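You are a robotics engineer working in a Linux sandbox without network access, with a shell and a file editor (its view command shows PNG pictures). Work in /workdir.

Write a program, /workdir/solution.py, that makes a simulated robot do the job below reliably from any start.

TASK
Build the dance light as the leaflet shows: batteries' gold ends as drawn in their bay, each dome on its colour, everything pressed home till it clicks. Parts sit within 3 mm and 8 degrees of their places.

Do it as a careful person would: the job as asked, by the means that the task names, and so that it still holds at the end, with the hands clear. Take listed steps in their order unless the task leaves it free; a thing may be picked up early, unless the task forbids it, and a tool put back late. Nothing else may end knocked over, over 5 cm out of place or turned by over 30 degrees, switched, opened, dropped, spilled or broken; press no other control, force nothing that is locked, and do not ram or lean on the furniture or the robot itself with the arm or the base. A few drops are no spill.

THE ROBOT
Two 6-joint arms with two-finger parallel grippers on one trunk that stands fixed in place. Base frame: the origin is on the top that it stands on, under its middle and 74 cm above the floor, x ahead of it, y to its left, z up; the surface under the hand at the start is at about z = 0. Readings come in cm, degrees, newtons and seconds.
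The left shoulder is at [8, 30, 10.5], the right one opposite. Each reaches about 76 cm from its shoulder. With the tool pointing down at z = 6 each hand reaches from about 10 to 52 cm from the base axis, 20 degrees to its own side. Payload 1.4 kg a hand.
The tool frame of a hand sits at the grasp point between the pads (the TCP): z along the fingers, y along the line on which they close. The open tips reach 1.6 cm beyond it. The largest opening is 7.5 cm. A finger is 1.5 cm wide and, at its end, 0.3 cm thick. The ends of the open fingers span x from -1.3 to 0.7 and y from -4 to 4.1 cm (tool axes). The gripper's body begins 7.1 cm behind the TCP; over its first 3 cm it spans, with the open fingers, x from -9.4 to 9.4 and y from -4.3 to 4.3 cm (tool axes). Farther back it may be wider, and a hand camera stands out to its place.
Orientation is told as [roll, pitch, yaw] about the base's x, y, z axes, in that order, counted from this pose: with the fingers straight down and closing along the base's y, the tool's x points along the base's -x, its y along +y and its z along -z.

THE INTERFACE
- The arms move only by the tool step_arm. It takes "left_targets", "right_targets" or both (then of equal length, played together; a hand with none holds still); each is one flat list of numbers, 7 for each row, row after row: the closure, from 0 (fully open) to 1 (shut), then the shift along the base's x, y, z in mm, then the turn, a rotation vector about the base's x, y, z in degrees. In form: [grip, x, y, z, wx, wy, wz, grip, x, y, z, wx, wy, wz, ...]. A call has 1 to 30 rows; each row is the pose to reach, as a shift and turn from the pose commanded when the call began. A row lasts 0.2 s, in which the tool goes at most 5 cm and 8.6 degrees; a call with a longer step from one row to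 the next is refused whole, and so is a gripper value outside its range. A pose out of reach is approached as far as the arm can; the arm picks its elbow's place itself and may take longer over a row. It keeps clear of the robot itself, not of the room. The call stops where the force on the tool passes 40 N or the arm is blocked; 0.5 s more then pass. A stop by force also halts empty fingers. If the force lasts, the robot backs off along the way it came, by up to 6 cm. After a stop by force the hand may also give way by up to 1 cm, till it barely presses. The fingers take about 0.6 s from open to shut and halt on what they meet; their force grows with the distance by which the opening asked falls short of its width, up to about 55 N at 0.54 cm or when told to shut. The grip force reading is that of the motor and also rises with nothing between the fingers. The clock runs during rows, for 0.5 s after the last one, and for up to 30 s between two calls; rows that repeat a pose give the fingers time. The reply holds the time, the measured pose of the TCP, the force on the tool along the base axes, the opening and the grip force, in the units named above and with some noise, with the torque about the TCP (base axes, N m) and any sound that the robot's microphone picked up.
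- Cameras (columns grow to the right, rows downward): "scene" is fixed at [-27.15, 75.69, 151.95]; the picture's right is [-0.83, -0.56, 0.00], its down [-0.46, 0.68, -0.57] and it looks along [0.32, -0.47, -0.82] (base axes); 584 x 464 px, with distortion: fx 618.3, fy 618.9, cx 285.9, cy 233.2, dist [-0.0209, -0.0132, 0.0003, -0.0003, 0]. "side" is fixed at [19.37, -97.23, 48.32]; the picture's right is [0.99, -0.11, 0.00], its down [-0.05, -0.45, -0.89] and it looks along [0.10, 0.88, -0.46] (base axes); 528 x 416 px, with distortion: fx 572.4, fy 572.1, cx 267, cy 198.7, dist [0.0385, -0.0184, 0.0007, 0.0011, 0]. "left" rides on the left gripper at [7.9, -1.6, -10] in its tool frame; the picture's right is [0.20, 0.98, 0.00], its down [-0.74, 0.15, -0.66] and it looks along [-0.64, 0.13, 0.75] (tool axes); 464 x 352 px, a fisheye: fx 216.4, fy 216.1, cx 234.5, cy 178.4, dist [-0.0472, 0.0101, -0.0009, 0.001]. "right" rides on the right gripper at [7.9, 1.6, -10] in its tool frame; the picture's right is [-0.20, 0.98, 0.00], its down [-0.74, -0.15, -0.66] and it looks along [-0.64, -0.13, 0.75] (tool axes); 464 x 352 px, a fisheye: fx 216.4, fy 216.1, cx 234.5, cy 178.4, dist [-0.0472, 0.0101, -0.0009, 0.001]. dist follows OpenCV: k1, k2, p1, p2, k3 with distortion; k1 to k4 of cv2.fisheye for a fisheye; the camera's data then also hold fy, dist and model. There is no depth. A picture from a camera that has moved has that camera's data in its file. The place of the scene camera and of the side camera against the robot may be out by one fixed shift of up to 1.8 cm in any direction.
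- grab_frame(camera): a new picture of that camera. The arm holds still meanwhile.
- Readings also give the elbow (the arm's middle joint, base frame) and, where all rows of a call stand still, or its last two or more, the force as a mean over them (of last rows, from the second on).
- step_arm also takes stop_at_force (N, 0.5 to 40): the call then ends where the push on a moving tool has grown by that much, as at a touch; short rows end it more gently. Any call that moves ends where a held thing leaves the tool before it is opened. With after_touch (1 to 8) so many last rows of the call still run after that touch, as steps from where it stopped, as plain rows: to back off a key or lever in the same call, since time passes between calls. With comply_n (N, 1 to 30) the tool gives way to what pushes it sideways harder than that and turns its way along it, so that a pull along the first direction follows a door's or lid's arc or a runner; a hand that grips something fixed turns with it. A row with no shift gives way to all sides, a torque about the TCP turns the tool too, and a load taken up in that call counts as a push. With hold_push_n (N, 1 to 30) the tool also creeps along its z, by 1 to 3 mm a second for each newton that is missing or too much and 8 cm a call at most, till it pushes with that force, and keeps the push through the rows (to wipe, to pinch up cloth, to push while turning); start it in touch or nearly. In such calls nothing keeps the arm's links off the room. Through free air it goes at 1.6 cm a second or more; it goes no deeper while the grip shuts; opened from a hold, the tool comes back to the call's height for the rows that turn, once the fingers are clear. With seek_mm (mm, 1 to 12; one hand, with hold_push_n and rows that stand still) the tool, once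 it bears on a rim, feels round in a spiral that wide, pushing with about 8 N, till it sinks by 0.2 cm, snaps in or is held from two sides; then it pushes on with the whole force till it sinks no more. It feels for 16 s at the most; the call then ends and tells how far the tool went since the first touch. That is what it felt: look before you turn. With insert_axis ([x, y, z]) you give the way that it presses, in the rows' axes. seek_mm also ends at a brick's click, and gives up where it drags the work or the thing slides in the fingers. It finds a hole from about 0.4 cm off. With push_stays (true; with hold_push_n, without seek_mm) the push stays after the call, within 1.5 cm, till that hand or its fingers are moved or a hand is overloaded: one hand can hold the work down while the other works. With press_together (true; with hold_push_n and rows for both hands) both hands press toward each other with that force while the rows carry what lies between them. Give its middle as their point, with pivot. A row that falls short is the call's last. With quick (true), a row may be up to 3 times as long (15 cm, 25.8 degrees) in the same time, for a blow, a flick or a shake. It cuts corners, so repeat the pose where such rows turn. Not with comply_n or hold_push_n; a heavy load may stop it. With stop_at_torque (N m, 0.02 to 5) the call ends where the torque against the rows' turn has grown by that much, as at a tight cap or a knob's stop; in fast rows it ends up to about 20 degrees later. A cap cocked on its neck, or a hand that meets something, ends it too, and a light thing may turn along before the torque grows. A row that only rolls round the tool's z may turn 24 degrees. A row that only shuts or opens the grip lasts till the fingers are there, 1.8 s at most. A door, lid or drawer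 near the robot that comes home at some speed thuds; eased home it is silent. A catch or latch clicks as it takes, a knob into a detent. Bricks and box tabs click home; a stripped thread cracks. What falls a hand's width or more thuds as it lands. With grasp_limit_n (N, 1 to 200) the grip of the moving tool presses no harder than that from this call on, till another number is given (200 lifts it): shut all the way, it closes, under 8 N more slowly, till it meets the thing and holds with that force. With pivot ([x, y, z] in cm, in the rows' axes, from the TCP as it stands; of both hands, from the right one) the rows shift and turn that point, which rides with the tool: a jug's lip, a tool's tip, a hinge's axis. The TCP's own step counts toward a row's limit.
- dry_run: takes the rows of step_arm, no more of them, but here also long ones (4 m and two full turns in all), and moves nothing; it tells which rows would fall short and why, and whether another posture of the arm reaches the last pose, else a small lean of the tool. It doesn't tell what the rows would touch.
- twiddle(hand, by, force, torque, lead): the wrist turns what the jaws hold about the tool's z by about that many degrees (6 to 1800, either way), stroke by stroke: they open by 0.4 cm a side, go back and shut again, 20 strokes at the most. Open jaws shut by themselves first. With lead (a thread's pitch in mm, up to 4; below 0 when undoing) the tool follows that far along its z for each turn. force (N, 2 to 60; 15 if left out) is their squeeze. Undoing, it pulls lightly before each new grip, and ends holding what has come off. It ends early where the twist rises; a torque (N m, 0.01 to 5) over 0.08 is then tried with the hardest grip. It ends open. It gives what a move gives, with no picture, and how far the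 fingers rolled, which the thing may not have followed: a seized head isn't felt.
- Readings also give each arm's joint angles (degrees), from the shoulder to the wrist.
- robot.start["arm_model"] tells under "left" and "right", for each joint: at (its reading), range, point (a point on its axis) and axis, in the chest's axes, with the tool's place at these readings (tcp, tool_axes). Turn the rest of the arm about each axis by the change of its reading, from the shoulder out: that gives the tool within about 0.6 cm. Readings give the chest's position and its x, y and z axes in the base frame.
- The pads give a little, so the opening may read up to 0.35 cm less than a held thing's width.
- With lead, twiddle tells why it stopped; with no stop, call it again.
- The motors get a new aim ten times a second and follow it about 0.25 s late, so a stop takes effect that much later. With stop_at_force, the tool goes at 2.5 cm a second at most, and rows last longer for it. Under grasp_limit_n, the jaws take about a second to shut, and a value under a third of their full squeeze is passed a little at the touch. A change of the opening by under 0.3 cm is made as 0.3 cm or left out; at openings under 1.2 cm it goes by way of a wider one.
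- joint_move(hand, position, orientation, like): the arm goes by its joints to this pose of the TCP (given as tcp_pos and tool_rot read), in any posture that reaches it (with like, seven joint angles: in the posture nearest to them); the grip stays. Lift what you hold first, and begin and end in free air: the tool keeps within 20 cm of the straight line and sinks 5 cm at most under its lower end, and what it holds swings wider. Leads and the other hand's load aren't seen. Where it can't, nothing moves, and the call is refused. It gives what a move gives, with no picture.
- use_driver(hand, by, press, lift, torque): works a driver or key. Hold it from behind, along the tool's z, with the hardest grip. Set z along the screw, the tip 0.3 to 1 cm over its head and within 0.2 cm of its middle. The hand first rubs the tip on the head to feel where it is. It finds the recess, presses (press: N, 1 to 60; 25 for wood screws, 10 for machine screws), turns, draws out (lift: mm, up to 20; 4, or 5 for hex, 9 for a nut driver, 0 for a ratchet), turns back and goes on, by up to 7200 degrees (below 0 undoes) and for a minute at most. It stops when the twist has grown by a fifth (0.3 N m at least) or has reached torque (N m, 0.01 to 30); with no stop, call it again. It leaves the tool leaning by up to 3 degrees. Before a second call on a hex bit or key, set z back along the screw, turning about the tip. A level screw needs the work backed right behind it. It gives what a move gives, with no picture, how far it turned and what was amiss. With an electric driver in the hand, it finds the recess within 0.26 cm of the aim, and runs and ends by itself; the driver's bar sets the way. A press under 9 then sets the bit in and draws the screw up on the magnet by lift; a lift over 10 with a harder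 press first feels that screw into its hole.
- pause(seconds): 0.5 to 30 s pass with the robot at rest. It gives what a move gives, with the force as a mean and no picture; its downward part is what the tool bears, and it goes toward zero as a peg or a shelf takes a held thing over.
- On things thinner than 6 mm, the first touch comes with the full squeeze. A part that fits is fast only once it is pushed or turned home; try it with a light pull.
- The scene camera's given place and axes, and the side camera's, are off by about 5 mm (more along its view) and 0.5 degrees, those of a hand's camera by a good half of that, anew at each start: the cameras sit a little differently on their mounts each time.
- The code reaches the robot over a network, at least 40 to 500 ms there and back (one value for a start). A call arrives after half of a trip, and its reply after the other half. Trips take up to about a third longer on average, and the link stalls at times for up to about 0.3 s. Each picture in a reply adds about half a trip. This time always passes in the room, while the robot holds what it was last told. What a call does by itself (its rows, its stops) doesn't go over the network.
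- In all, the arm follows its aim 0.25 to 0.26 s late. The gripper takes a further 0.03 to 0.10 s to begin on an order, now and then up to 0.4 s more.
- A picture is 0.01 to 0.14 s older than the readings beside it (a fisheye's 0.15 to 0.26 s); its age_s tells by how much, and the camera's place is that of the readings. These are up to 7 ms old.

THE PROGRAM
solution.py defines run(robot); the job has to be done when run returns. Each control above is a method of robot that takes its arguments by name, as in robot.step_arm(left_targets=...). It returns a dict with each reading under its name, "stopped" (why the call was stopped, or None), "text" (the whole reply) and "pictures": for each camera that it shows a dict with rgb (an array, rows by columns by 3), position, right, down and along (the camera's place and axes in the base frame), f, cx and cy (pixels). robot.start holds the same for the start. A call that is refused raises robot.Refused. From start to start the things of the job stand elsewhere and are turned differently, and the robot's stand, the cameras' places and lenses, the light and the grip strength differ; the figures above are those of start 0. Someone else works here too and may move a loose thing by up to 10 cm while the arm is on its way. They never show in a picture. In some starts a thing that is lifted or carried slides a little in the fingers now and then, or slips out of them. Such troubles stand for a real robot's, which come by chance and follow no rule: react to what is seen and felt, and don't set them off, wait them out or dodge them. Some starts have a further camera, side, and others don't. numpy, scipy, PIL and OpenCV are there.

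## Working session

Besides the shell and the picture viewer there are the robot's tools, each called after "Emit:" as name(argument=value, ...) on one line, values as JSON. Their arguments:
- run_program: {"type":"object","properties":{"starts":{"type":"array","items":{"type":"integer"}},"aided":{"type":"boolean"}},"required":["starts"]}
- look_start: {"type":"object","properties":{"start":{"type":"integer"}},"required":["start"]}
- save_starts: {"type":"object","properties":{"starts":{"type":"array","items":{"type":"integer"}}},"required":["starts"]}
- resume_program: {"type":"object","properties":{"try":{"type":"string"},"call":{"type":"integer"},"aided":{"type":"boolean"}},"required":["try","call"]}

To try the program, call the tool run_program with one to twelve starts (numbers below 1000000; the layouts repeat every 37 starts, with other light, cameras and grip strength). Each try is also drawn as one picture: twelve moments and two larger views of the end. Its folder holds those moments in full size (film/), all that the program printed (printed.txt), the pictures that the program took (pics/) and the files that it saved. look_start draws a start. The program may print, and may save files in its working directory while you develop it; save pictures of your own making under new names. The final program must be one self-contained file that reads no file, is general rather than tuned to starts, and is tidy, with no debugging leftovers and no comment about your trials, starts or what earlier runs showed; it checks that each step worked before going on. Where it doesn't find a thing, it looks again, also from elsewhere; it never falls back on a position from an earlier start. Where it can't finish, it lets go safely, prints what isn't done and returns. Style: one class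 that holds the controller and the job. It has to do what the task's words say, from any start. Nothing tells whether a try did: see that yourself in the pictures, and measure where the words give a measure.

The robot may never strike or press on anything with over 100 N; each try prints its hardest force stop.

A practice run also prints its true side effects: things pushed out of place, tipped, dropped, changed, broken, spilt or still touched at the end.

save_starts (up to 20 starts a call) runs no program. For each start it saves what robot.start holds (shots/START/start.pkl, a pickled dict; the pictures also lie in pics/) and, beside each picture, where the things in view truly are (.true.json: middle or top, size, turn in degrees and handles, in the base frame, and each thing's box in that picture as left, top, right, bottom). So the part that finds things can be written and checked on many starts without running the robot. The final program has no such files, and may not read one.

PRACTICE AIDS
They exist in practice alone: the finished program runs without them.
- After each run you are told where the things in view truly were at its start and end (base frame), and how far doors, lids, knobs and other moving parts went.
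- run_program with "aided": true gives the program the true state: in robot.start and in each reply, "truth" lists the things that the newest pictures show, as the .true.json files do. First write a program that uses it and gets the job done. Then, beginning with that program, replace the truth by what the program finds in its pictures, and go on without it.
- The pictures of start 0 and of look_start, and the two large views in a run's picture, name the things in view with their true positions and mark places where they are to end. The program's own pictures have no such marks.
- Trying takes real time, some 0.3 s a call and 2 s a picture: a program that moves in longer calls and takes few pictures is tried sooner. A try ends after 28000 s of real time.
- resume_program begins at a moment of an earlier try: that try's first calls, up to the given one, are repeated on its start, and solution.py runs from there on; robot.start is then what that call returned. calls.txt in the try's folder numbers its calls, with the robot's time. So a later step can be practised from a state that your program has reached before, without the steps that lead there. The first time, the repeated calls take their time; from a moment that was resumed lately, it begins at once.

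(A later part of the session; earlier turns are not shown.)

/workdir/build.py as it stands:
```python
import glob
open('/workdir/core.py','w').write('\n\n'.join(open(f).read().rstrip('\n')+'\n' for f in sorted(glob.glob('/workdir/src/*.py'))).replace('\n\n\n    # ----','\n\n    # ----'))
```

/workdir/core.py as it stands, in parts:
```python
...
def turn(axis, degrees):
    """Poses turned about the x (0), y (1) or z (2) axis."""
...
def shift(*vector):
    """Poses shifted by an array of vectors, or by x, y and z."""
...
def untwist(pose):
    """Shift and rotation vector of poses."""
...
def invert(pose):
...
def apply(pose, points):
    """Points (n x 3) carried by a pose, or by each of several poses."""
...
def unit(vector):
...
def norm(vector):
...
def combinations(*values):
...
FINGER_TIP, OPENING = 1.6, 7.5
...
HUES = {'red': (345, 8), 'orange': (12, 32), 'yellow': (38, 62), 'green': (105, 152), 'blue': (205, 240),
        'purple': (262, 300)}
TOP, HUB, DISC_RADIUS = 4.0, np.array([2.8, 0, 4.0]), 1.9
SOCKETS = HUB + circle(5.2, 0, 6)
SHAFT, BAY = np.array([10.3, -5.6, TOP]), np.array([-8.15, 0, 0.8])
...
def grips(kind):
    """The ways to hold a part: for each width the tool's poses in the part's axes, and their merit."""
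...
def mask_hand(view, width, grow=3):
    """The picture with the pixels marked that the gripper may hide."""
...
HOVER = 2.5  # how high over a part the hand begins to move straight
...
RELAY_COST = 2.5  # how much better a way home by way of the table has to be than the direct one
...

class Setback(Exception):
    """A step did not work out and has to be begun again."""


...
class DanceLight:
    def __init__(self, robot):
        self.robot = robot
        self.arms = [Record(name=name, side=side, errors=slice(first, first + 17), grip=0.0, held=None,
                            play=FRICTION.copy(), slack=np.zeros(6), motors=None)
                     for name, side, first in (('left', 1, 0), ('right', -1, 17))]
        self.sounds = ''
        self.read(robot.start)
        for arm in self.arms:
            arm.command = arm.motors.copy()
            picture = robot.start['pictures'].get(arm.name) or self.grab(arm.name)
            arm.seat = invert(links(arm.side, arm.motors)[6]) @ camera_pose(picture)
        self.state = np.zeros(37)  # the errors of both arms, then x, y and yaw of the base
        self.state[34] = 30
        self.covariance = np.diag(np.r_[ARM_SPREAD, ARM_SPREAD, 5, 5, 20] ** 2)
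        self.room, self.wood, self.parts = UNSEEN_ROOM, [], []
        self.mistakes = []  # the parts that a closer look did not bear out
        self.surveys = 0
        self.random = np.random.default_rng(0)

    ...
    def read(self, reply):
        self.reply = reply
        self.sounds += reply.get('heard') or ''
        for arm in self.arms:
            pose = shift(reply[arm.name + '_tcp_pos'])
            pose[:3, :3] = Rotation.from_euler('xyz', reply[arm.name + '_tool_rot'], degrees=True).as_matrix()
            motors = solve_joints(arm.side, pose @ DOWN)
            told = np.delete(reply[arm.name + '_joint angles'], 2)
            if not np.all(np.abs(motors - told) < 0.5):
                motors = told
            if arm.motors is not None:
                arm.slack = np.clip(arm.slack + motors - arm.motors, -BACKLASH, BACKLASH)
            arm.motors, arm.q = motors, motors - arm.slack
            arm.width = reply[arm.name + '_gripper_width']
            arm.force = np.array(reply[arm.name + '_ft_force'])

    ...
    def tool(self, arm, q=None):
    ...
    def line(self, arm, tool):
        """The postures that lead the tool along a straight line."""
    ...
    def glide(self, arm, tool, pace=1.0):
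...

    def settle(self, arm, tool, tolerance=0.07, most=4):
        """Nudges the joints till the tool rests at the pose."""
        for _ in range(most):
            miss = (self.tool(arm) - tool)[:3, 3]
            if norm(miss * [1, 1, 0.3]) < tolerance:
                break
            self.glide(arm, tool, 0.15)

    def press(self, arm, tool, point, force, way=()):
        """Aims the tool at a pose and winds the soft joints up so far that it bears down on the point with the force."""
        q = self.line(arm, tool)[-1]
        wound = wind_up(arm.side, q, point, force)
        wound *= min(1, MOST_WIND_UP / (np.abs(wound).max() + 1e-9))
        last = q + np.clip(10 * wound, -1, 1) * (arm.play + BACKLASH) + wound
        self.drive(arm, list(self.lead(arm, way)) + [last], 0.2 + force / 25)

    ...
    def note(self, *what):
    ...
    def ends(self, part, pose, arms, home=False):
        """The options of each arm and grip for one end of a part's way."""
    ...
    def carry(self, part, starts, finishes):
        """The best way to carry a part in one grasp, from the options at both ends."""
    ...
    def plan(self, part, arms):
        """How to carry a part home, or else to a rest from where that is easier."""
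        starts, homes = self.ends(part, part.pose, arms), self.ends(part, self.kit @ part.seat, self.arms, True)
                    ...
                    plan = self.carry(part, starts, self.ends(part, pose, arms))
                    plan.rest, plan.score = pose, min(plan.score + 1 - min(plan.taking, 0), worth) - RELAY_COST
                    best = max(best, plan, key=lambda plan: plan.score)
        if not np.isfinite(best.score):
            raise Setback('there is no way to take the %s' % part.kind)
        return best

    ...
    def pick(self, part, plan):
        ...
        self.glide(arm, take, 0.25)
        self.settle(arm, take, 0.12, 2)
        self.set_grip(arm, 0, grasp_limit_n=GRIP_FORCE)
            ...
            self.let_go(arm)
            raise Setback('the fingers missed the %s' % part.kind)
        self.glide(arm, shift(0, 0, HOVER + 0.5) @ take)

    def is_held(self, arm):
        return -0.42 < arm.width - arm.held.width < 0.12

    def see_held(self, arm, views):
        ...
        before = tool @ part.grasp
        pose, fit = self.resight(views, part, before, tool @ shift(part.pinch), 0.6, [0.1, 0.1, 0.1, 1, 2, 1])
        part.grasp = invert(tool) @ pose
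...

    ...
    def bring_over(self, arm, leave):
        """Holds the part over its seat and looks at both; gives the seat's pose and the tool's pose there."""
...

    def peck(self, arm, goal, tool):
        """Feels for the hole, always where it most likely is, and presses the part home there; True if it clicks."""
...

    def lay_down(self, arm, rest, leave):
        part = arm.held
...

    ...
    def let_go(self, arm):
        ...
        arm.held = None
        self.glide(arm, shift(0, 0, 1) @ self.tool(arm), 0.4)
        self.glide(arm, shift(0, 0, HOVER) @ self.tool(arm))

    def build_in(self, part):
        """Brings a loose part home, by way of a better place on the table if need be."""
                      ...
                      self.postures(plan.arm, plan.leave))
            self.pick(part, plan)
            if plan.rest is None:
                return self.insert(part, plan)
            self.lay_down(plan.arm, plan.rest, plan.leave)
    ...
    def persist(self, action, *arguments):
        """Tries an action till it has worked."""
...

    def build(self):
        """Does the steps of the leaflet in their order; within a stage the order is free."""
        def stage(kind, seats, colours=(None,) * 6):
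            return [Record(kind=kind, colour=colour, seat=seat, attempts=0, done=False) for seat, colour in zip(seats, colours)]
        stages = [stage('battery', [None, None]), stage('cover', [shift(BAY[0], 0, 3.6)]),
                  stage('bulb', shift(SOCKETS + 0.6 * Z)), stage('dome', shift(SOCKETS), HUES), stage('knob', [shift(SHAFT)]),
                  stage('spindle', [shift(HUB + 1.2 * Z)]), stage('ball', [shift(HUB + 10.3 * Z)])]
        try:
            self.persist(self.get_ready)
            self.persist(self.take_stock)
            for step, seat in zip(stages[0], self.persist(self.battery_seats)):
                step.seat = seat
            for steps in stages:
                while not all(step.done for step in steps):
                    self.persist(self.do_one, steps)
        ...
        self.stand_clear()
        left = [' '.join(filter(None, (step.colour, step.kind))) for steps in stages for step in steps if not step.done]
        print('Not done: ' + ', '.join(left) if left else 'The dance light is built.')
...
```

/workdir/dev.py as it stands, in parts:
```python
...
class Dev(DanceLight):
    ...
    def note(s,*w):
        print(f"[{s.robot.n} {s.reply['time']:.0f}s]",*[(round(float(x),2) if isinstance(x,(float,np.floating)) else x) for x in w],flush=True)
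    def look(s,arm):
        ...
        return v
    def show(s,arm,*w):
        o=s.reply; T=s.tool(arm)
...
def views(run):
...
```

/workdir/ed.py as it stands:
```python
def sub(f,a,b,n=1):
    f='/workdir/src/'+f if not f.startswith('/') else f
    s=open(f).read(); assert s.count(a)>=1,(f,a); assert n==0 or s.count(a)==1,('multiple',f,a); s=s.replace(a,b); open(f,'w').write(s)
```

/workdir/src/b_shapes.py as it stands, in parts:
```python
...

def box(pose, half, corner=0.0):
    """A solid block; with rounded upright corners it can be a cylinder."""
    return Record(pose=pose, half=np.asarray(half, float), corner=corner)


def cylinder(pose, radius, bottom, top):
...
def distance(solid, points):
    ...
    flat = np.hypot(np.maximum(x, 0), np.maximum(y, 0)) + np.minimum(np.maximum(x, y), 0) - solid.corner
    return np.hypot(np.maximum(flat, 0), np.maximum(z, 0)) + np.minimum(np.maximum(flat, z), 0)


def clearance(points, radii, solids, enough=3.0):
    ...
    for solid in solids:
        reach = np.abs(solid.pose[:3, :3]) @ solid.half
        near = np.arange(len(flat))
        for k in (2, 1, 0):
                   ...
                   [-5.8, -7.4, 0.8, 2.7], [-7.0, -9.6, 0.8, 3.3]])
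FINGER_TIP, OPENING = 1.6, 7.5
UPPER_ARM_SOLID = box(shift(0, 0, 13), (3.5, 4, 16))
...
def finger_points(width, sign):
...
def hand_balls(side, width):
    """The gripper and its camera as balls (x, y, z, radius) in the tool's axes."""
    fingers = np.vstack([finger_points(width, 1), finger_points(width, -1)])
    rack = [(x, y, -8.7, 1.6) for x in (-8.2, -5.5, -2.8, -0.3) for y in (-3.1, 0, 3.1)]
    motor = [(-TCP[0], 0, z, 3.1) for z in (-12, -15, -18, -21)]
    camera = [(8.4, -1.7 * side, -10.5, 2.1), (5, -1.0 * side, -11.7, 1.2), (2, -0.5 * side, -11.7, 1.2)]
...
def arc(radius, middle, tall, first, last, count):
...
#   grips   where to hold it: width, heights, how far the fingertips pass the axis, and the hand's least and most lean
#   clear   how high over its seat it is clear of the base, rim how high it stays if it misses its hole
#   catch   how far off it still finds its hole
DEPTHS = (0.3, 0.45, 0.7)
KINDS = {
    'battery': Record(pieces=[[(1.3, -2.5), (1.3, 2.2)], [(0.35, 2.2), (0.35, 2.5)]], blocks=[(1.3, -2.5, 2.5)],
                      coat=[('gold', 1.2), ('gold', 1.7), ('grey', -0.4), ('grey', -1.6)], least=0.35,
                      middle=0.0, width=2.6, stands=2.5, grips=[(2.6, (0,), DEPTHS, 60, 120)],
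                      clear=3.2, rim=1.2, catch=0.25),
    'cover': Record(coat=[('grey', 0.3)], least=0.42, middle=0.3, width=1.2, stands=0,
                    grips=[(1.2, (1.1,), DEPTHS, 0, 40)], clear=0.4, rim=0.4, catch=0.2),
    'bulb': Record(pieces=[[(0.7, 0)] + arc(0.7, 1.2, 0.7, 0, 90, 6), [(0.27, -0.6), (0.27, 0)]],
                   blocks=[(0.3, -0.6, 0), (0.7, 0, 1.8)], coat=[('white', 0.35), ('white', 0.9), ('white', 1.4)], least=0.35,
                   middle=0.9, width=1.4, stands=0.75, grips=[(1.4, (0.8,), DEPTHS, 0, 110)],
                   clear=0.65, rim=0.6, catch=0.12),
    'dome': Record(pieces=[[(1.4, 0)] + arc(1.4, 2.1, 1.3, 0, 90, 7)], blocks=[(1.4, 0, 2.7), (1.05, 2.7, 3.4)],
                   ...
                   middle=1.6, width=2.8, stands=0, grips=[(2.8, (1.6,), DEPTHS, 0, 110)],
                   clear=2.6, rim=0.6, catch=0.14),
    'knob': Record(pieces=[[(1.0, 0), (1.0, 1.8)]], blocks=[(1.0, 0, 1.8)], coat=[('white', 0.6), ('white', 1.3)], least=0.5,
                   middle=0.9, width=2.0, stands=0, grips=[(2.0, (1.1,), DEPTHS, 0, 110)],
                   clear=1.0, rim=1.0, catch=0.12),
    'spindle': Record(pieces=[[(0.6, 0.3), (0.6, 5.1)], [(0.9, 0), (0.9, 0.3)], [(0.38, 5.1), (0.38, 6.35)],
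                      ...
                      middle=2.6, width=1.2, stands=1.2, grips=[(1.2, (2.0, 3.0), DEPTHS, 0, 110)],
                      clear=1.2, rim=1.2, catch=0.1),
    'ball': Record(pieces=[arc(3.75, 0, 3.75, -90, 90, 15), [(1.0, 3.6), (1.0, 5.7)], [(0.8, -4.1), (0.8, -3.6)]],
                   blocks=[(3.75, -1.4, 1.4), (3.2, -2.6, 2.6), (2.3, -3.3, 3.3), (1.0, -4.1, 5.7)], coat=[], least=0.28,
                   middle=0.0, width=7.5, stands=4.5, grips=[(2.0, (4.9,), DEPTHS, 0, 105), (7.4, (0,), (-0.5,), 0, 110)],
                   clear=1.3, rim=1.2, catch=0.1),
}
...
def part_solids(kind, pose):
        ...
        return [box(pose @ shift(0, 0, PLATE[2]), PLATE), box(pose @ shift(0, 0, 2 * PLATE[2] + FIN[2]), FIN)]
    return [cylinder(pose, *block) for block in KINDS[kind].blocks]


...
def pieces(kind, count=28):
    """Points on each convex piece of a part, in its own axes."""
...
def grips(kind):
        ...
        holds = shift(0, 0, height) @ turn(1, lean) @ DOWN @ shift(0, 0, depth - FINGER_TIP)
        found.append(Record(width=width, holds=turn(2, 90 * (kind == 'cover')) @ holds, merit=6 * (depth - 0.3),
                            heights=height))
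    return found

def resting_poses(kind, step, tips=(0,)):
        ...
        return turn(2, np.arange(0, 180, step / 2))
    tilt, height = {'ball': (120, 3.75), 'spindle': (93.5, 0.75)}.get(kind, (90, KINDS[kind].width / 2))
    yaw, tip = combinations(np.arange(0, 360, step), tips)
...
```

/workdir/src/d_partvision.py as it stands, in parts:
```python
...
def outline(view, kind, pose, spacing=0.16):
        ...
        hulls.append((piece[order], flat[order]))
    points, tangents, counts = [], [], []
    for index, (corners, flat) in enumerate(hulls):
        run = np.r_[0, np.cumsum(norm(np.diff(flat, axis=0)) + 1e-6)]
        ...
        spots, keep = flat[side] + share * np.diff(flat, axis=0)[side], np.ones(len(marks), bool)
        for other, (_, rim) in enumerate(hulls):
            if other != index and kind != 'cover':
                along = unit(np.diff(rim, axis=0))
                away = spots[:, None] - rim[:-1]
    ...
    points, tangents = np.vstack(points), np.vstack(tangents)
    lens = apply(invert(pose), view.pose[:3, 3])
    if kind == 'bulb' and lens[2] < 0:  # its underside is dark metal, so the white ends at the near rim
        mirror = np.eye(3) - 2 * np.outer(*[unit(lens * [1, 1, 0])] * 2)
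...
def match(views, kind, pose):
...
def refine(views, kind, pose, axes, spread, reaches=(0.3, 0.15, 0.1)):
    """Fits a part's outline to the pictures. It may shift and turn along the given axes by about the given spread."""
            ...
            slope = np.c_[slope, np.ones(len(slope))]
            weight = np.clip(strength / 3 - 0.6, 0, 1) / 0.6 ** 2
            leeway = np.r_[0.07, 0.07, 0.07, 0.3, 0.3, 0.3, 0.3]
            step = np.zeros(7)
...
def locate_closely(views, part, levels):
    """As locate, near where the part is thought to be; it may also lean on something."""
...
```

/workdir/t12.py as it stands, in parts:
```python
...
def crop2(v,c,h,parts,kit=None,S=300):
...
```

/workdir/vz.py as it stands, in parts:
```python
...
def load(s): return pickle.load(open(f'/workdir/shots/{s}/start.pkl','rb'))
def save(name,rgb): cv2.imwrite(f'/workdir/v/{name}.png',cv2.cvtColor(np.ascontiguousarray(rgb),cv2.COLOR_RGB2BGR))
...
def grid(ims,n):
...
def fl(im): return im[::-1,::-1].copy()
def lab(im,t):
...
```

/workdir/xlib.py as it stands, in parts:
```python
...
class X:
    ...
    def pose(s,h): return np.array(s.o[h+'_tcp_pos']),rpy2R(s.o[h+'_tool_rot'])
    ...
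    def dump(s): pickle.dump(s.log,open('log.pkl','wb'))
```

```bash
cd /workdir && python3 - <<'EOF'
from ed import sub
# solids with padding (balls)
sub('b_shapes.py','''def box(pose, half, corner=0.0):
    """A solid block; with rounded upright corners it can be a cylinder."""
    return Record(pose=pose, half=np.asarray(half, float), corner=corner)
''','''def box(pose, half, corner=0.0, padding=0.0):
    """A solid block; with rounded upright corners it can be a cylinder, and with padding all round a ball."""
    return Record(pose=pose, half=np.asarray(half, float), corner=corner, padding=padding)
''')
sub('b_shapes.py','''np.minimum(np.maximum(flat, z), 0)

''','''np.minimum(np.maximum(flat, z), 0) - solid.padding

''')
sub('b_shapes.py',"reach = np.abs(solid.pose[:3, :3]) @ solid.half\n","reach = np.abs(solid.pose[:3, :3]) @ solid.half + solid.padding\n")
sub('b_shapes.py','''    fingers = np.vstack([finger_points(width, 1), finger_points(width, -1)])
''','''    fingers = np.vstack([finger_points(width, 1), finger_points(width, -1)])
    fingers[:, 0] = np.where(fingers[:, 2] > 0.4, np.copysign(np.maximum(abs(fingers[:, 0]), PAD / 2), fingers[:, 0]), fingers[:, 0])
''')
sub('b_shapes.py',"FINGER_TIP, OPENING = 1.6, 7.5","FINGER_TIP, PAD, OPENING = 1.6, 1.5, 7.5")
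sub('b_shapes.py',"grips=[(1.4, (0.8,), DEPTHS, 0, 110)],\n                   clear=0.65, rim=0.6, catch=0.12)","grips=[(1.4, (0.85, 1.05), DEPTHS, 0, 110)],\n                   nose=-0.6, clear=0.65, rim=0.5, catch=0.12)")
sub('b_shapes.py',"clear=3.2, rim","nose=0, clear=3.2, rim")
sub('b_shapes.py',"clear=0.4, rim","nose=0, clear=0.4, rim")
sub('b_shapes.py',"clear=2.6, rim","nose=0, clear=2.6, rim")
sub('b_shapes.py',"clear=1.0, rim=1.0","nose=0, clear=1.0, rim=0.95")
sub('b_shapes.py',"clear=1.2, rim","nose=-1.2, clear=1.2, rim")
sub('b_shapes.py','''    'ball': Record(pieces=[arc(3.75, 0, 3.75, -90, 90, 15), [(1.0, 3.6), (1.0, 5.7)], [(0.8, -4.1), (0.8, -3.6)]],
                   blocks=[(3.75, -1.4, 1.4), (3.2, -2.6, 2.6), (2.3, -3.3, 3.3), (1.0, -4.1, 5.7)], coat=[], least=0.28,
                   middle=0.0, width=7.5, stands=4.5, grips=[(2.0, (4.9,), DEPTHS, 0, 105), (7.4, (0,), (-0.5,), 0, 110)],
                   clear=1.3, rim=1.2, catch=0.1),''','''    'ball': Record(pieces=[arc(3.87, 0, 3.87, -90, 90, 19), [(0.97, 3.7), (0.97, 5.7)], [(0.8, -4.1), (0.8, -3.7)], [(0.97, 5.7)]],
                   blocks=[(1.0, -4.1, 5.7)], coat=[], least=0.28,
                   middle=0.0, width=7.7, stands=4.5, grips=[(2.0, (4.9, 5.2), DEPTHS, 0, 105)],
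                   nose=-4.1, clear=1.3, rim=1.2, catch=0.1),''')
sub('b_shapes.py',"#   clear   how high","#   nose    the height of the end that has to find the hole\n#   clear   how high")
sub('b_shapes.py','''    return [cylinder(pose, *block) for block in KINDS[kind].blocks]
''','''    globe = [box(pose, (0, 0, 0), 0, KINDS[kind].width / 2)] * (kind == 'ball')
    return globe + [cylinder(pose, *block) for block in KINDS[kind].blocks]
''')
sub('b_shapes.py','''        found.append(Record(width=width, holds=turn(2, 90 * (kind == 'cover')) @ holds, merit=6 * (depth - 0.3),
                            heights=height))
''','''        merit = 6 * (depth - 0.3) - 3 * (height - heights[0]) * (kind != 'spindle')
        if kind == 'ball':
            room = norm(apply(holds, hand_balls(1, width)[:, :3])).min(1) - KINDS[kind].width / 2
            merit += 12 * np.minimum(room - 0.25, 0) - 99 * (room < -0.1)
        found.append(Record(width=width, holds=turn(2, 90 * (kind == 'cover')) @ holds, merit=merit, heights=height))
''')
sub('b_shapes.py',"{'ball': (120, 3.75),","{'ball': (120, 3.8),")
# outline: the flat end of the ball's stub
sub('d_partvision.py','''    points, tangents, counts = [], [], []
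''','''    points, tangents, counts, lens = [], [], [], apply(invert(pose), view.pose[:3, 3])
''')
sub('d_partvision.py','''        for other, (_, rim) in enumerate(hulls):
            if other != index and kind != 'cover':
''','''        for other, (_, rim) in enumerate(hulls[:3 + (kind != 'ball')]):
            if kind == 'ball' and index == 3:  # the flat end of its stub shows against the ball too
                keep &= lens[2] > corners[0, 2] + 2
            elif other != index and kind != 'cover':
''')
sub('d_partvision.py','''    lens = apply(invert(pose), view.pose[:3, 3])
    if kind == 'bulb' and''','''    if kind == 'bulb' and''')
sub('d_partvision.py','''            weight = np.clip(strength / 3 - 0.6, 0, 1) / 0.6 ** 2
''','''            weight = np.clip(strength / 3 - 0.6, 0, 1) / np.where((kind == 'ball') & (rim.points[:, 2] < 3.9), 1.5, 0.6) ** 2
''')
EOF
python3 build.py; python3 - <<'EOF'
from t12 import *
V=views('021'); W=V[220:224]
part=Record(kind='ball',colour=None,pose=shift(45.14,-28.65,5.38))
t=time.time(); pose,fit,lead=locate_closely(W,part,np.array([.8])); print(pose[:3,3],pose[:3,2],fit,lead,time.time()-t)
for top in (5.5,5.6,5.7,5.8,5.9):
  for r in (3.8,3.87,3.94):
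    KINDS['ball'].pieces=[arc(r, 0, r, -90, 90, 19), [(0.97, 3.7), (0.97, top)], [(0.8, -4.1), (0.8, -3.7)], [(0.97, top)]]; pieces.cache_clear()
    p=refine(W,'ball',pose,shift(pose[:3,3]),[.3,.3,.3,.3,.3,1],(.3,.2,.15,.1,.1)); print(top,r,p[:3,3],round(match(W,'ball',p),3))
EOF
```

```text
[ 45.34 -28.44   5.35] [-0.01  0.    1.  ] 0.5135348917282407 0.2318297975677192 2.7591729164123535
5.5 3.8 [ 45.37 -28.52   5.56] 0.463
5.5 3.87 [ 45.28 -28.49   5.6 ] 0.495
5.5 3.94 [ 45.28 -28.46   5.62] 0.525
5.6 3.8 [ 45.37 -28.53   5.46] 0.473
5.6 3.87 [ 45.27 -28.48   5.52] 0.503
5.6 3.94 [ 45.28 -28.46   5.52] 0.527
5.7 3.8 [ 45.37 -28.52   5.38] 0.478
5.7 3.87 [ 45.28 -28.5    5.42] 0.499
5.7 3.94 [ 45.32 -28.44   5.4 ] 0.526
5.8 3.8 [ 45.35 -28.49   5.3 ] 0.497
5.8 3.87 [ 45.36 -28.47   5.28] 0.505
5.8 3.94 [ 45.4  -28.39   5.26] 0.536
5.9 3.8 [ 45.29 -28.46   5.23] 0.513
5.9 3.87 [ 45.34 -28.48   5.19] 0.515
5.9 3.94 [ 45.43 -28.39   5.14] 0.532
```

```bash
cd /workdir && python3 - <<'EOF'
from t12 import *
V=views('021'); W=V[220:224]
pose=shift(45.3,-28.45,5.3)
for r in (3.9,3.97,4.04,4.1):
 for rs in (0.9,0.95,1.0):
    top=5.8
    KINDS['ball'].pieces=[arc(r, 0, r, -90, 90, 19), [(rs, 3.8), (rs, top)], [(0.8, -4.1), (0.8, -3.7)], [(rs, top)]]; pieces.cache_clear()
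    p=refine(W,'ball',pose,shift(pose[:3,3]),[.3,.3,.3,.3,.3,1],(.3,.2,.15,.1,.1)); print(r,rs,p[:3,3],round(match(W,'ball',p),3))
r,rs=3.97,.95
KINDS['ball'].pieces=[arc(r, 0, r, -90, 90, 19), [(rs, 3.8), (rs, top)], [(0.8, -4.1), (0.8, -3.7)], [(rs, top)]]; pieces.cache_clear()
P=refine(W,'ball',pose,shift(pose[:3,3]),[.3,.3,.3,.3,.3,1],(.3,.2,.15,.1,.1))
ims=[vz.lab(vz.fl(crop2(v,P[:3,3]+Z,5.5,[('ball',P)],None,420)),str(v.call)) for v in V[220:225]]
for v in [V[i] for i in (225,226,228,232)]:
    g=v.tool@V[225].held['grasp']; v.plain=False; v=mask_hand(v,v.width+.3,0)
    Q=refine([v],'ball',g,v.tool@shift(V[225].held['pinch']),[.3,.3,.2,3,3,1],(.4,.3,.2,.15,.1,.1))
    print(v.call,untwist(invert(g)@Q),apply(invert(v.tool)@Q,[[0,0,4.9],[0,0,0],[0,0,-4.1]]).ravel(),match([v],'ball',Q))
    ims.append(vz.lab(vz.fl(crop2(v,Q[:3,3],5.5,[('ball',Q)],None,420)),str(v.call)))
print(apply(V[225].held['grasp'],[[0,0,4.9],[0,0,0],[0,0,-4.1]]).ravel(),apply(V[232].held['grasp'],[[0,0,4.9],[0,0,0],[0,0,-4.1]]).ravel())
vz.save('a',vz.grid(ims,3))
EOF
```

```text
3.9 0.9 [ 45.34 -28.46   5.28] 0.506
3.9 0.95 [ 45.29 -28.49   5.29] 0.502
3.9 1.0 [ 45.3  -28.47   5.26] 0.494
3.97 0.9 [ 45.41 -28.39   5.26] 0.519
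3.97 0.95 [ 45.39 -28.39   5.24] 0.523
3.97 1.0 [ 45.39 -28.39   5.22] 0.517
4.04 0.9 [ 45.48 -28.41   5.16] 0.473
4.04 0.95 [ 45.46 -28.41   5.17] 0.496
4.04 1.0 [ 45.44 -28.39   5.16] 0.492
4.1 0.9 [ 45.5  -28.48   5.14] 0.395
4.1 0.95 [ 45.48 -28.47   5.16] 0.441
4.1 1.0 [ 45.46 -28.43   5.13] 0.445
1368 [ 0.09 -0.25 -0.   -0.94  0.75 -0.75] [ 0.24 -0.05  1.04 -2.89  0.06  4.81 -5.51  0.16  7.96] 0.7515550096446675
1370 [ 0.15 -0.29 -0.16 -1.19  0.04 -0.58] [ 0.15 -0.04  1.18 -2.94  0.03  4.97 -5.53  0.09  8.15] 0.6941658196348687
1374 [-0.06 -0.13 -0.28  0.68  2.39 -1.38] [ 0.07 -0.04  1.26 -3.2   0.13  4.9  -5.94  0.28  7.95] 0.5932747398375282
1452 [-0.01 -0.12  0.02  0.66  1.27 -0.44] [ 0.24 -0.    1.01 -3.    0.09  4.69 -5.71  0.16  7.76] 0.7144799185025695
[ 0.07  0.    0.9  -3.09  0.02  4.64 -5.74  0.04  7.77] [ 0.41  0.18  1.11 -2.73  0.26  4.87 -5.36  0.33  8.02]
```

View /workdir/v/a.png

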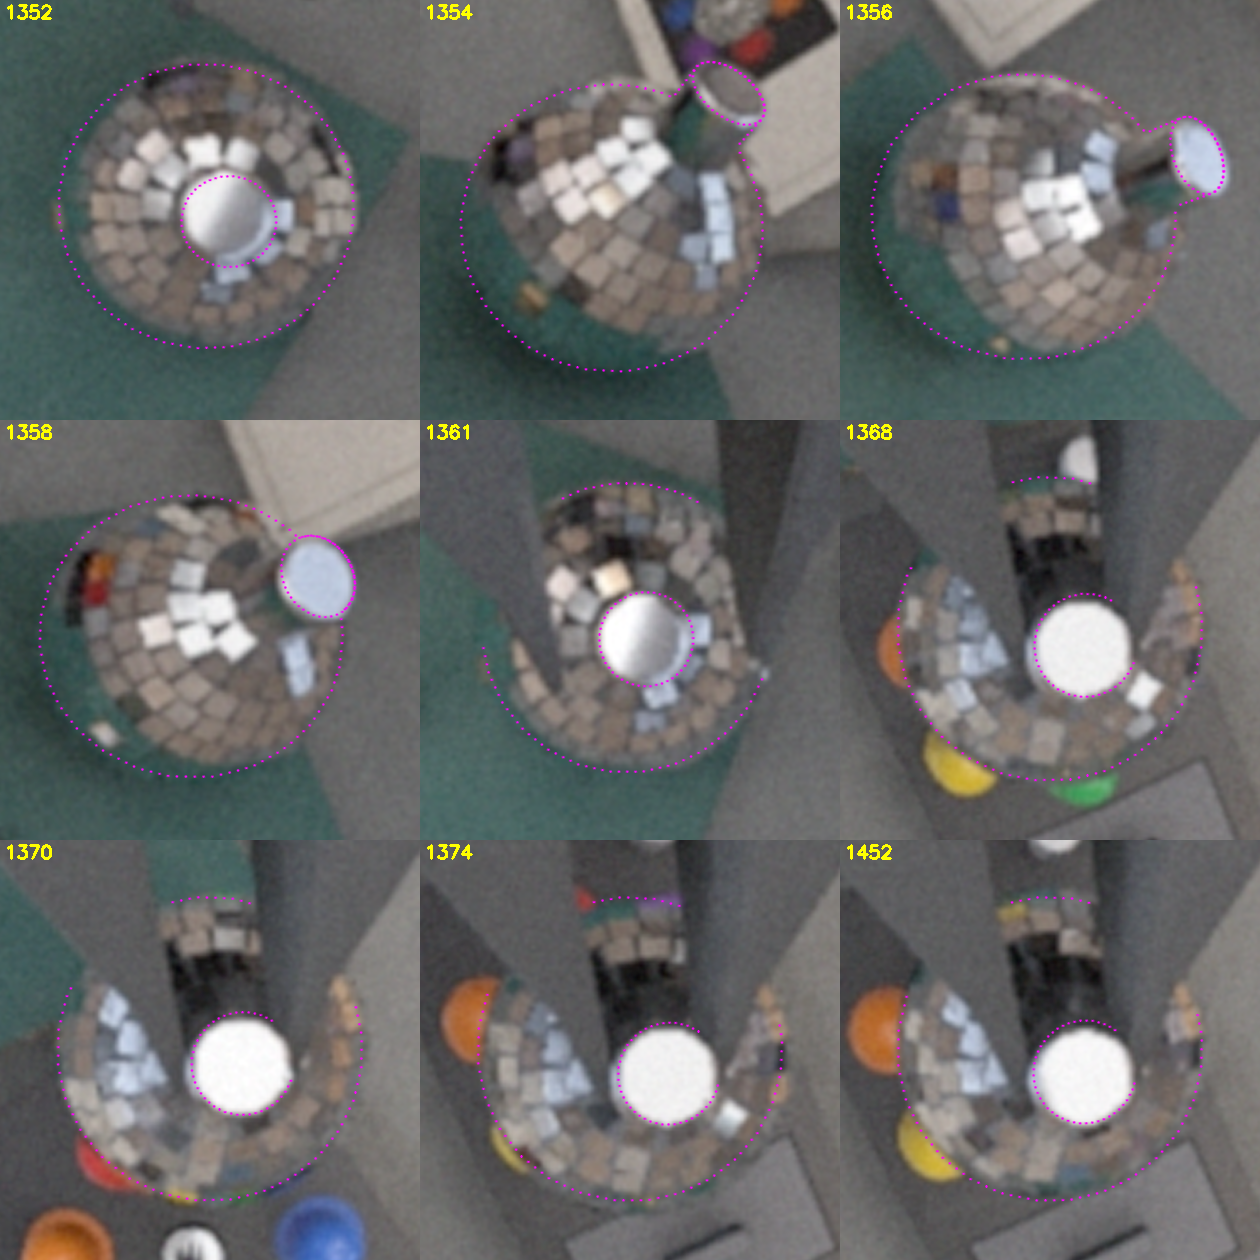

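```bash
cd /workdir && python3 - <<'EOF'
from ed import sub
sub('b_shapes.py',"pieces=[arc(3.87, 0, 3.87, -90, 90, 19), [(0.97, 3.7), (0.97, 5.7)], [(0.8, -4.1), (0.8, -3.7)], [(0.97, 5.7)]],\n                   blocks=[(1.0, -4.1, 5.7)]",
 "pieces=[arc(3.97, 0, 3.97, -90, 90, 19), [(0.95, 3.8), (0.95, 5.78)], [(0.95, 5.78)]],\n                   blocks=[(1.0, -4.1, 5.8)]")
sub('b_shapes.py',"width=7.7, stands=4.5, grips=[(2.0, (4.9, 5.2), DEPTHS, 0, 105)]","width=7.9, stands=4.47, grips=[(1.95, (5.0, 5.25), DEPTHS, 0, 105)]")
sub('b_shapes.py',"{'ball': (120, 3.8),","{'ball': (121, 3.95),")
sub('d_partvision.py',"enumerate(hulls[:3 + (kind != 'ball')]):\n            if kind == 'ball' and index == 3:","enumerate(hulls[:2] if kind == 'ball' else hulls):\n            if kind == 'ball' and index == 2:")
sub('d_partvision.py',"(rim.points[:, 2] < 3.9)","(rim.points[:, 2] < 4)")
sub('k_control.py',"        self.sounds = ''\n","        self.clicked = False\n")
sub('k_control.py',"        self.sounds += reply.get('heard') or ''\n","""        heard = reply.get('heard') or ''
        if 'snap' in heard or 'pop' in heard:
            self.clicked = heard.rfind('snap') > heard.rfind('pop')
""")
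sub('k_control.py','''    def settle(self, arm, tool, tolerance=0.07, most=4):
        """Nudges the joints till the tool rests at the pose."""
        for _ in range(most):
            miss = (self.tool(arm) - tool)[:3, 3]
            if norm(miss * [1, 1, 0.3]) < tolerance:
                break
''','''    def settle(self, arm, tool, point, tolerance, most):
        """Nudges the joints till a point in the tool's axes rests where it would at the pose."""
        for _ in range(most):
            if norm((apply(self.tool(arm), point) - apply(tool, point)) / tolerance) < 1:
                break
''')
sub('k_control.py',"[last], 0.2 + force / 25)","[last], 0.2 + force / 25 if force else 0.8)")
sub('m_plan.py',"""                    plan.rest, plan.score = pose, min(plan.score + 1 - min(plan.taking, 0), worth) - RELAY_COST
                    best = max(best, plan, key=lambda plan: plan.score)
""","""                    if np.isfinite(plan.score):
                        plan.rest, plan.score = pose, min(plan.score + 1 - min(plan.taking, 0), worth) - RELAY_COST
                        best = max(best, plan, key=lambda plan: plan.score)
""")
sub('n_handle.py',"self.settle(arm, take, 0.12, 2)","self.settle(arm, take, FINGER_TIP * Z, [0.13, 0.13, 0.16], 3)")
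sub('n_handle.py','''            raise Setback('the fingers missed the %s' % part.kind)
        self.glide(arm, shift(0, 0, HOVER + 0.5) @ take)
''','''            raise Setback('the fingers missed the %s' % part.kind)
''')
sub('n_handle.py','''            self.pick(part, plan)
            if plan.rest''','''            self.pick(part, plan)
            self.lift(plan.arm)
            if plan.rest''')
sub('n_handle.py','''    def is_held(self''','''    def lift(self, arm):
        self.glide(arm, shift(0, 0, 1) @ self.tool(arm), 0.4)
        self.glide(arm, shift(0, 0, HOVER - 0.5) @ self.tool(arm))

    def is_held(self''')
sub('n_handle.py','''        self.glide(arm, shift(0, 0, 1) @ self.tool(arm), 0.4)
        self.glide(arm, shift(0, 0, HOVER) @ self.tool(arm))

    def build_in''','''        self.lift(arm)

    def build_in''')
s=open('src/n_handle.py').read()
a=s.index("    def peck("); b=s.index("    def lay_down(")
s=s[:a]+'''    def press_home(self, arm, point, forces):
        """Presses the held part down where it is, harder and harder till it clicks, and eases off again."""
        tool = self.tool(arm)
        for force in forces:
            if not self.clicked:
                self.press(arm, tool, point, force)
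                self.note('press', force, (self.tool(arm) - tool)[:3, 3], arm.force, self.clicked, self.reply['stopped'])
        self.press(arm, shift(0, 0, -0.1) @ tool, point, 0)

    def peck(self, arm, goal, tool):
        """Feels for the hole, always where it most likely is, and presses there; True once the part sits in it."""
        part, kind = arm.held, KINDS[arm.held.kind]
        nose, mouth = apply(part.grasp, kind.nose * Z), apply(goal, kind.nose * Z)
        steps = np.arange(-0.72, 0.73, 0.04)
        holes = np.stack(combinations(steps, steps, steps[::2]), 1).reshape(len(steps) ** 2, -1, 3)
        sight = unit(apply(tool, arm.seat[:3, 3]) - mouth)
        doubt = ((0.08 + 0.012 * norm(nose - part.pinch)) ** 2 * np.eye(3) + 0.17 ** 2 * np.outer(sight, sight)
                 + 0.08 ** 2 * np.outer(Z, Z))
        # How likely it is that the hole is at each place and depth, and that this grasp can make the part click, or cannot.
        belief = np.multiply.outer([0.9, 0.1], (1 + (holes @ np.linalg.inv(doubt) * holes).sum(-1) / 4) ** -3.5)
        places, depths = holes[:, 0] * [1, 1, 0], holes[0, :, 2]
        nearness = np.exp(-(norm(places[:, None] - places) / kind.catch) ** 2 / 2)
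        bias, presses, self.clicked = np.zeros(3), 0, False

        def miss():
            return apply(self.tool(arm), nose) - mouth

        def likely(height):
            return (1 + (height / 0.1) ** 2 / 3) ** -2
        self.glide(arm, shift(0, 0, kind.clear + 0.4) @ tool, 0.4)
        for count in range(14):
            sought = belief[int(belief[1].sum() > 0.7 * belief.sum())]
            aim = places[(nearness @ sought.sum(1)).argmax()] + Z * np.average(depths, weights=sought.sum(0))
            hover = shift(aim - bias + (kind.rim + (0.3 if count else 0.45)) * Z) @ tool
            if count:
                self.glide(arm, shift(miss() * [1, 1, 0] + (aim[2] + kind.rim + 0.35) * Z) @ tool, 0.3)
            self.glide(arm, hover, 0.3)
            self.settle(arm, hover, nose, [0.08, 0.08, 0.27], 2)
            self.press(arm, shift(aim - bias) @ tool, mouth, 2, self.line(arm, shift(aim - bias + (kind.rim - 0.2) * Z) @ tool))
            touch = miss()
            bias += 0.5 * (touch - aim) * [1, 1, 0]
            inside = 0.9 * np.exp(-(norm(places - touch * [1, 1, 0]) / (1.2 * kind.catch)) ** 3)[:, None]
            sunk = belief * inside * likely(touch[2] - depths - 0.08)
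            stuck = belief * (1 - inside) * (likely(touch[2] - depths - kind.rim + 0.08) + 0.003)
            chance = sunk[0].sum() / (sunk + stuck).sum()
            self.note('peck', aim, touch, arm.force[2], chance, sunk[1].sum() / (sunk + stuck).sum())
            if not self.clicked and (touch[2] < -0.9 or not self.is_held(arm)):
                break
            if chance > 0.12 or self.clicked:
                self.press_home(arm, mouth, (18, 25) if chance > 0.4 else (18,))
                sunk[0] *= 0.03 if chance > 0.4 else 0.2
                presses += 1
            if self.clicked or sunk.sum() > 0.9 * (sunk + stuck).sum():
                return True
            belief = (sunk + stuck) / (sunk + stuck).sum()
            if presses > 3:
                break
        self.glide(arm, shift(miss() * [1, 1, 0] + (kind.clear + 1.5) * Z) @ tool, 0.5)
        return False

    def regrasp(self, arm):
        """Lets go of a part that sits in its hole and takes it again in the grasp that is best for pressing."""
        part = arm.held
        self.let_go(arm)
        homes = self.ends(part, self.kit @ part.seat, self.arms, True)
        plan = self.carry(part, homes, homes)
        part.pose, plan.take = shift(0, 0, 0.3) @ self.kit @ part.seat, shift(0, 0, 0.3) @ plan.take
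        self.note('regrasp', plan.arm.name, plan.take[:3, 2], plan.score)
        self.pick(part, plan)
        return plan

    def insert(self, part, plan):
        for _ in range(3):
            if self.peck(plan.arm, *self.bring_over(plan.arm, plan.leave)) and not self.clicked:
                plan = self.regrasp(plan.arm)
                self.press_home(plan.arm, part.pose[:3, 3], (18, 26))
                if not self.clicked:
                    self.lift(plan.arm)
            if self.clicked:
                part.built = True
                return self.let_go(plan.arm)
        raise Setback('the %s did not click home' % part.kind)

'''+s[b:]
open('src/n_handle.py','w').write(s)
sub('n_handle.py',"tool @ shift(part.pinch), 0.6, [0.1, 0.1, 0.1, 1, 2, 1])","tool @ shift(part.pinch), 0.6, [0.1, 0.1, 0.1, 0.7, 1.5, 0.7])")
# stages as attribute, for resuming
sub('p_job.py','''        def stage(kind, seats, colours=(None,) * 6):
            return [Record(kind=kind, colour=colour, seat=seat, attempts=0, done=False) for seat, colour in zip(seats, colours)]
        stages = [stage('battery', [None, None]), stage('cover', [shift(BAY[0], 0, 3.6)]),
                  stage('bulb', shift(SOCKETS + 0.6 * Z)), stage('dome', shift(SOCKETS), HUES), stage('knob', [shift(SHAFT)]),
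                  stage('spindle', [shift(HUB + 1.2 * Z)]), stage('ball', [shift(HUB + 10.3 * Z)])]
        try:
            self.persist(self.get_ready)
            self.persist(self.take_stock)
            for step, seat in zip(stages[0], self.persist(self.battery_seats)):
                step.seat = seat
            for steps in stages:
''','''        try:
            self.prepare()
            for steps in self.stages:
''')
sub('p_job.py',"for steps in stages for step","for steps in self.stages for step")
sub('p_job.py','''    def build(self):''','''    def prepare(self):
        self.persist(self.get_ready)
        self.persist(self.take_stock)
        for step, seat in zip(self.stages[0], self.persist(self.battery_seats)):
            step.seat = seat

    def build(self):''')
sub('k_control.py','''class Setback(''','''def leaflet():
    """The stages of the job in their order, each with its steps; how the batteries lie is left to be seen."""
    def stage(kind, seats, colours=(None,) * 6):
        return [Record(kind=kind, colour=colour, seat=seat, attempts=0, done=False) for seat, colour in zip(seats, colours)]
    return [stage('battery', [None, None]), stage('cover', [shift(BAY[0], 0, 3.6)]), stage('bulb', shift(SOCKETS + 0.65 * Z)),
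            stage('dome', shift(SOCKETS), HUES), stage('knob', [shift(SHAFT)]), stage('spindle', [shift(HUB + 1.2 * Z)]),
            stage('ball', [shift(HUB + 10.3 * Z)])]


class Setback(''')
sub('k_control.py',"        self.surveys = 0\n","        self.stages, self.surveys = leaflet(), 0\n")
s=open('dev.py').read()
s=s.replace("    def show(s,arm,*w):","""    only=None; resume=None
    def prepare(s):
        if s.resume:
            run,n=s.resume; import glob
            vars(s).update(pickle.load(open(glob.glob(f'/workdir/runs/{run}*')[0]+f'/snap{n}.pkl','rb'))); s.read(s.robot.start)
        else: super().prepare()
        if s.only: s.stages=[st for st in s.stages if st[0].kind in s.only]
    def do_one(s,steps):
        pickle.dump({k:v for k,v in vars(s).items() if k not in('robot','vf','reply','t0','nv')}|{'arms':[Record(**{**vars(a),'lens':Record(**{k:v for k,v in vars(a.lens).items() if k not in('looks','edges')})}) for a in s.arms]},open(f'snap{s.robot.n}.pkl','wb'))
        super().do_one(steps)
    def show(s,arm,*w):""")
s=s.replace("""        print(f"[{s.robot.n}""","""        if w[0]=='kit':
            if abs(w[2][:3]).max()<.25 and s.robot.n>45: return
            w=(w[0],w[1],w[2],w[4])
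        if w[0]=='stock': w=('stock',' '.join(f'{c or k}:{f}@{p[0]:.0f},{p[1]:.0f}' for k,c,f,p in w[1]))
        print(f"[{s.robot.n}""")
open('dev.py','w').write(s)
EOF
cat > solution.py <<'EOF'
import sys
sys.path.insert(0,'/workdir')
from dev import *
def run(robot):
    d=Dev(robot); d.only=('spindle','ball'); d.build()
EOF
python3 build.py && python3 -c "
from core import *
g=grips('ball')[0]
for h,m,H in zip(g.heights,g.merit,g.holds):
    if m>-20 and abs(H[0,2]*10%2)<.8: print(h,round(float(np.degrees(np.arctan2(-H[0,2],-H[2,2])))),round(m,1),end=' | ')
"
```

```text
5.0 -90 0.0 | 5.25 -90 -0.8 | 5.0 -90 0.9 | 5.25 -90 0.2 | 5.0 -90 2.4 | 5.25 -90 1.6 | 5.0 -60 0.0 | 5.25 -60 -0.8 | 5.0 -60 0.9 | 5.25 -60 0.2 | 5.0 -60 1.5 | 5.25 -60 1.6 | 5.0 -40 0.0 | 5.25 -40 -0.8 | 5.0 -40 0.9 | 5.25 -40 0.2 | 5.0 -40 1.2 | 5.25 -40 1.6 | 5.0 0 0.0 | 5.25 0 -0.8 | 5.0 0 0.9 | 5.25 0 0.2 | 5.0 0 2.4 | 5.25 0 1.6 | 5.0 10 0.0 | 5.25 10 -0.8 | 5.0 10 0.9 | 5.25 10 0.2 | 5.0 10 2.4 | 5.25 10 1.6 | 5.0 20 0.0 | 5.25 20 -0.8 | 5.0 20 0.9 | 5.25 20 0.2 | 5.0 20 2.4 | 5.25 20 1.6 | 5.0 50 0.0 | 5.25 50 -0.8 | 5.0 50 0.9 | 5.25 50 0.2 | 5.0 50 1.1 | 5.25 50 1.6 | 5.0 70 0.0 | 5.25 70 -0.8 | 5.0 70 0.9 | 5.25 70 0.2 | 5.0 70 2.3 | 5.25 70 1.6 | 5.0 80 0.0 | 5.25 80 -0.8 | 5.0 80 0.3 | 5.25 80 0.2 | 5.0 80 0.3 | 5.25 80 1.6 | 5.25 90 -3.6 | 5.25 90 -3.7 | 
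```

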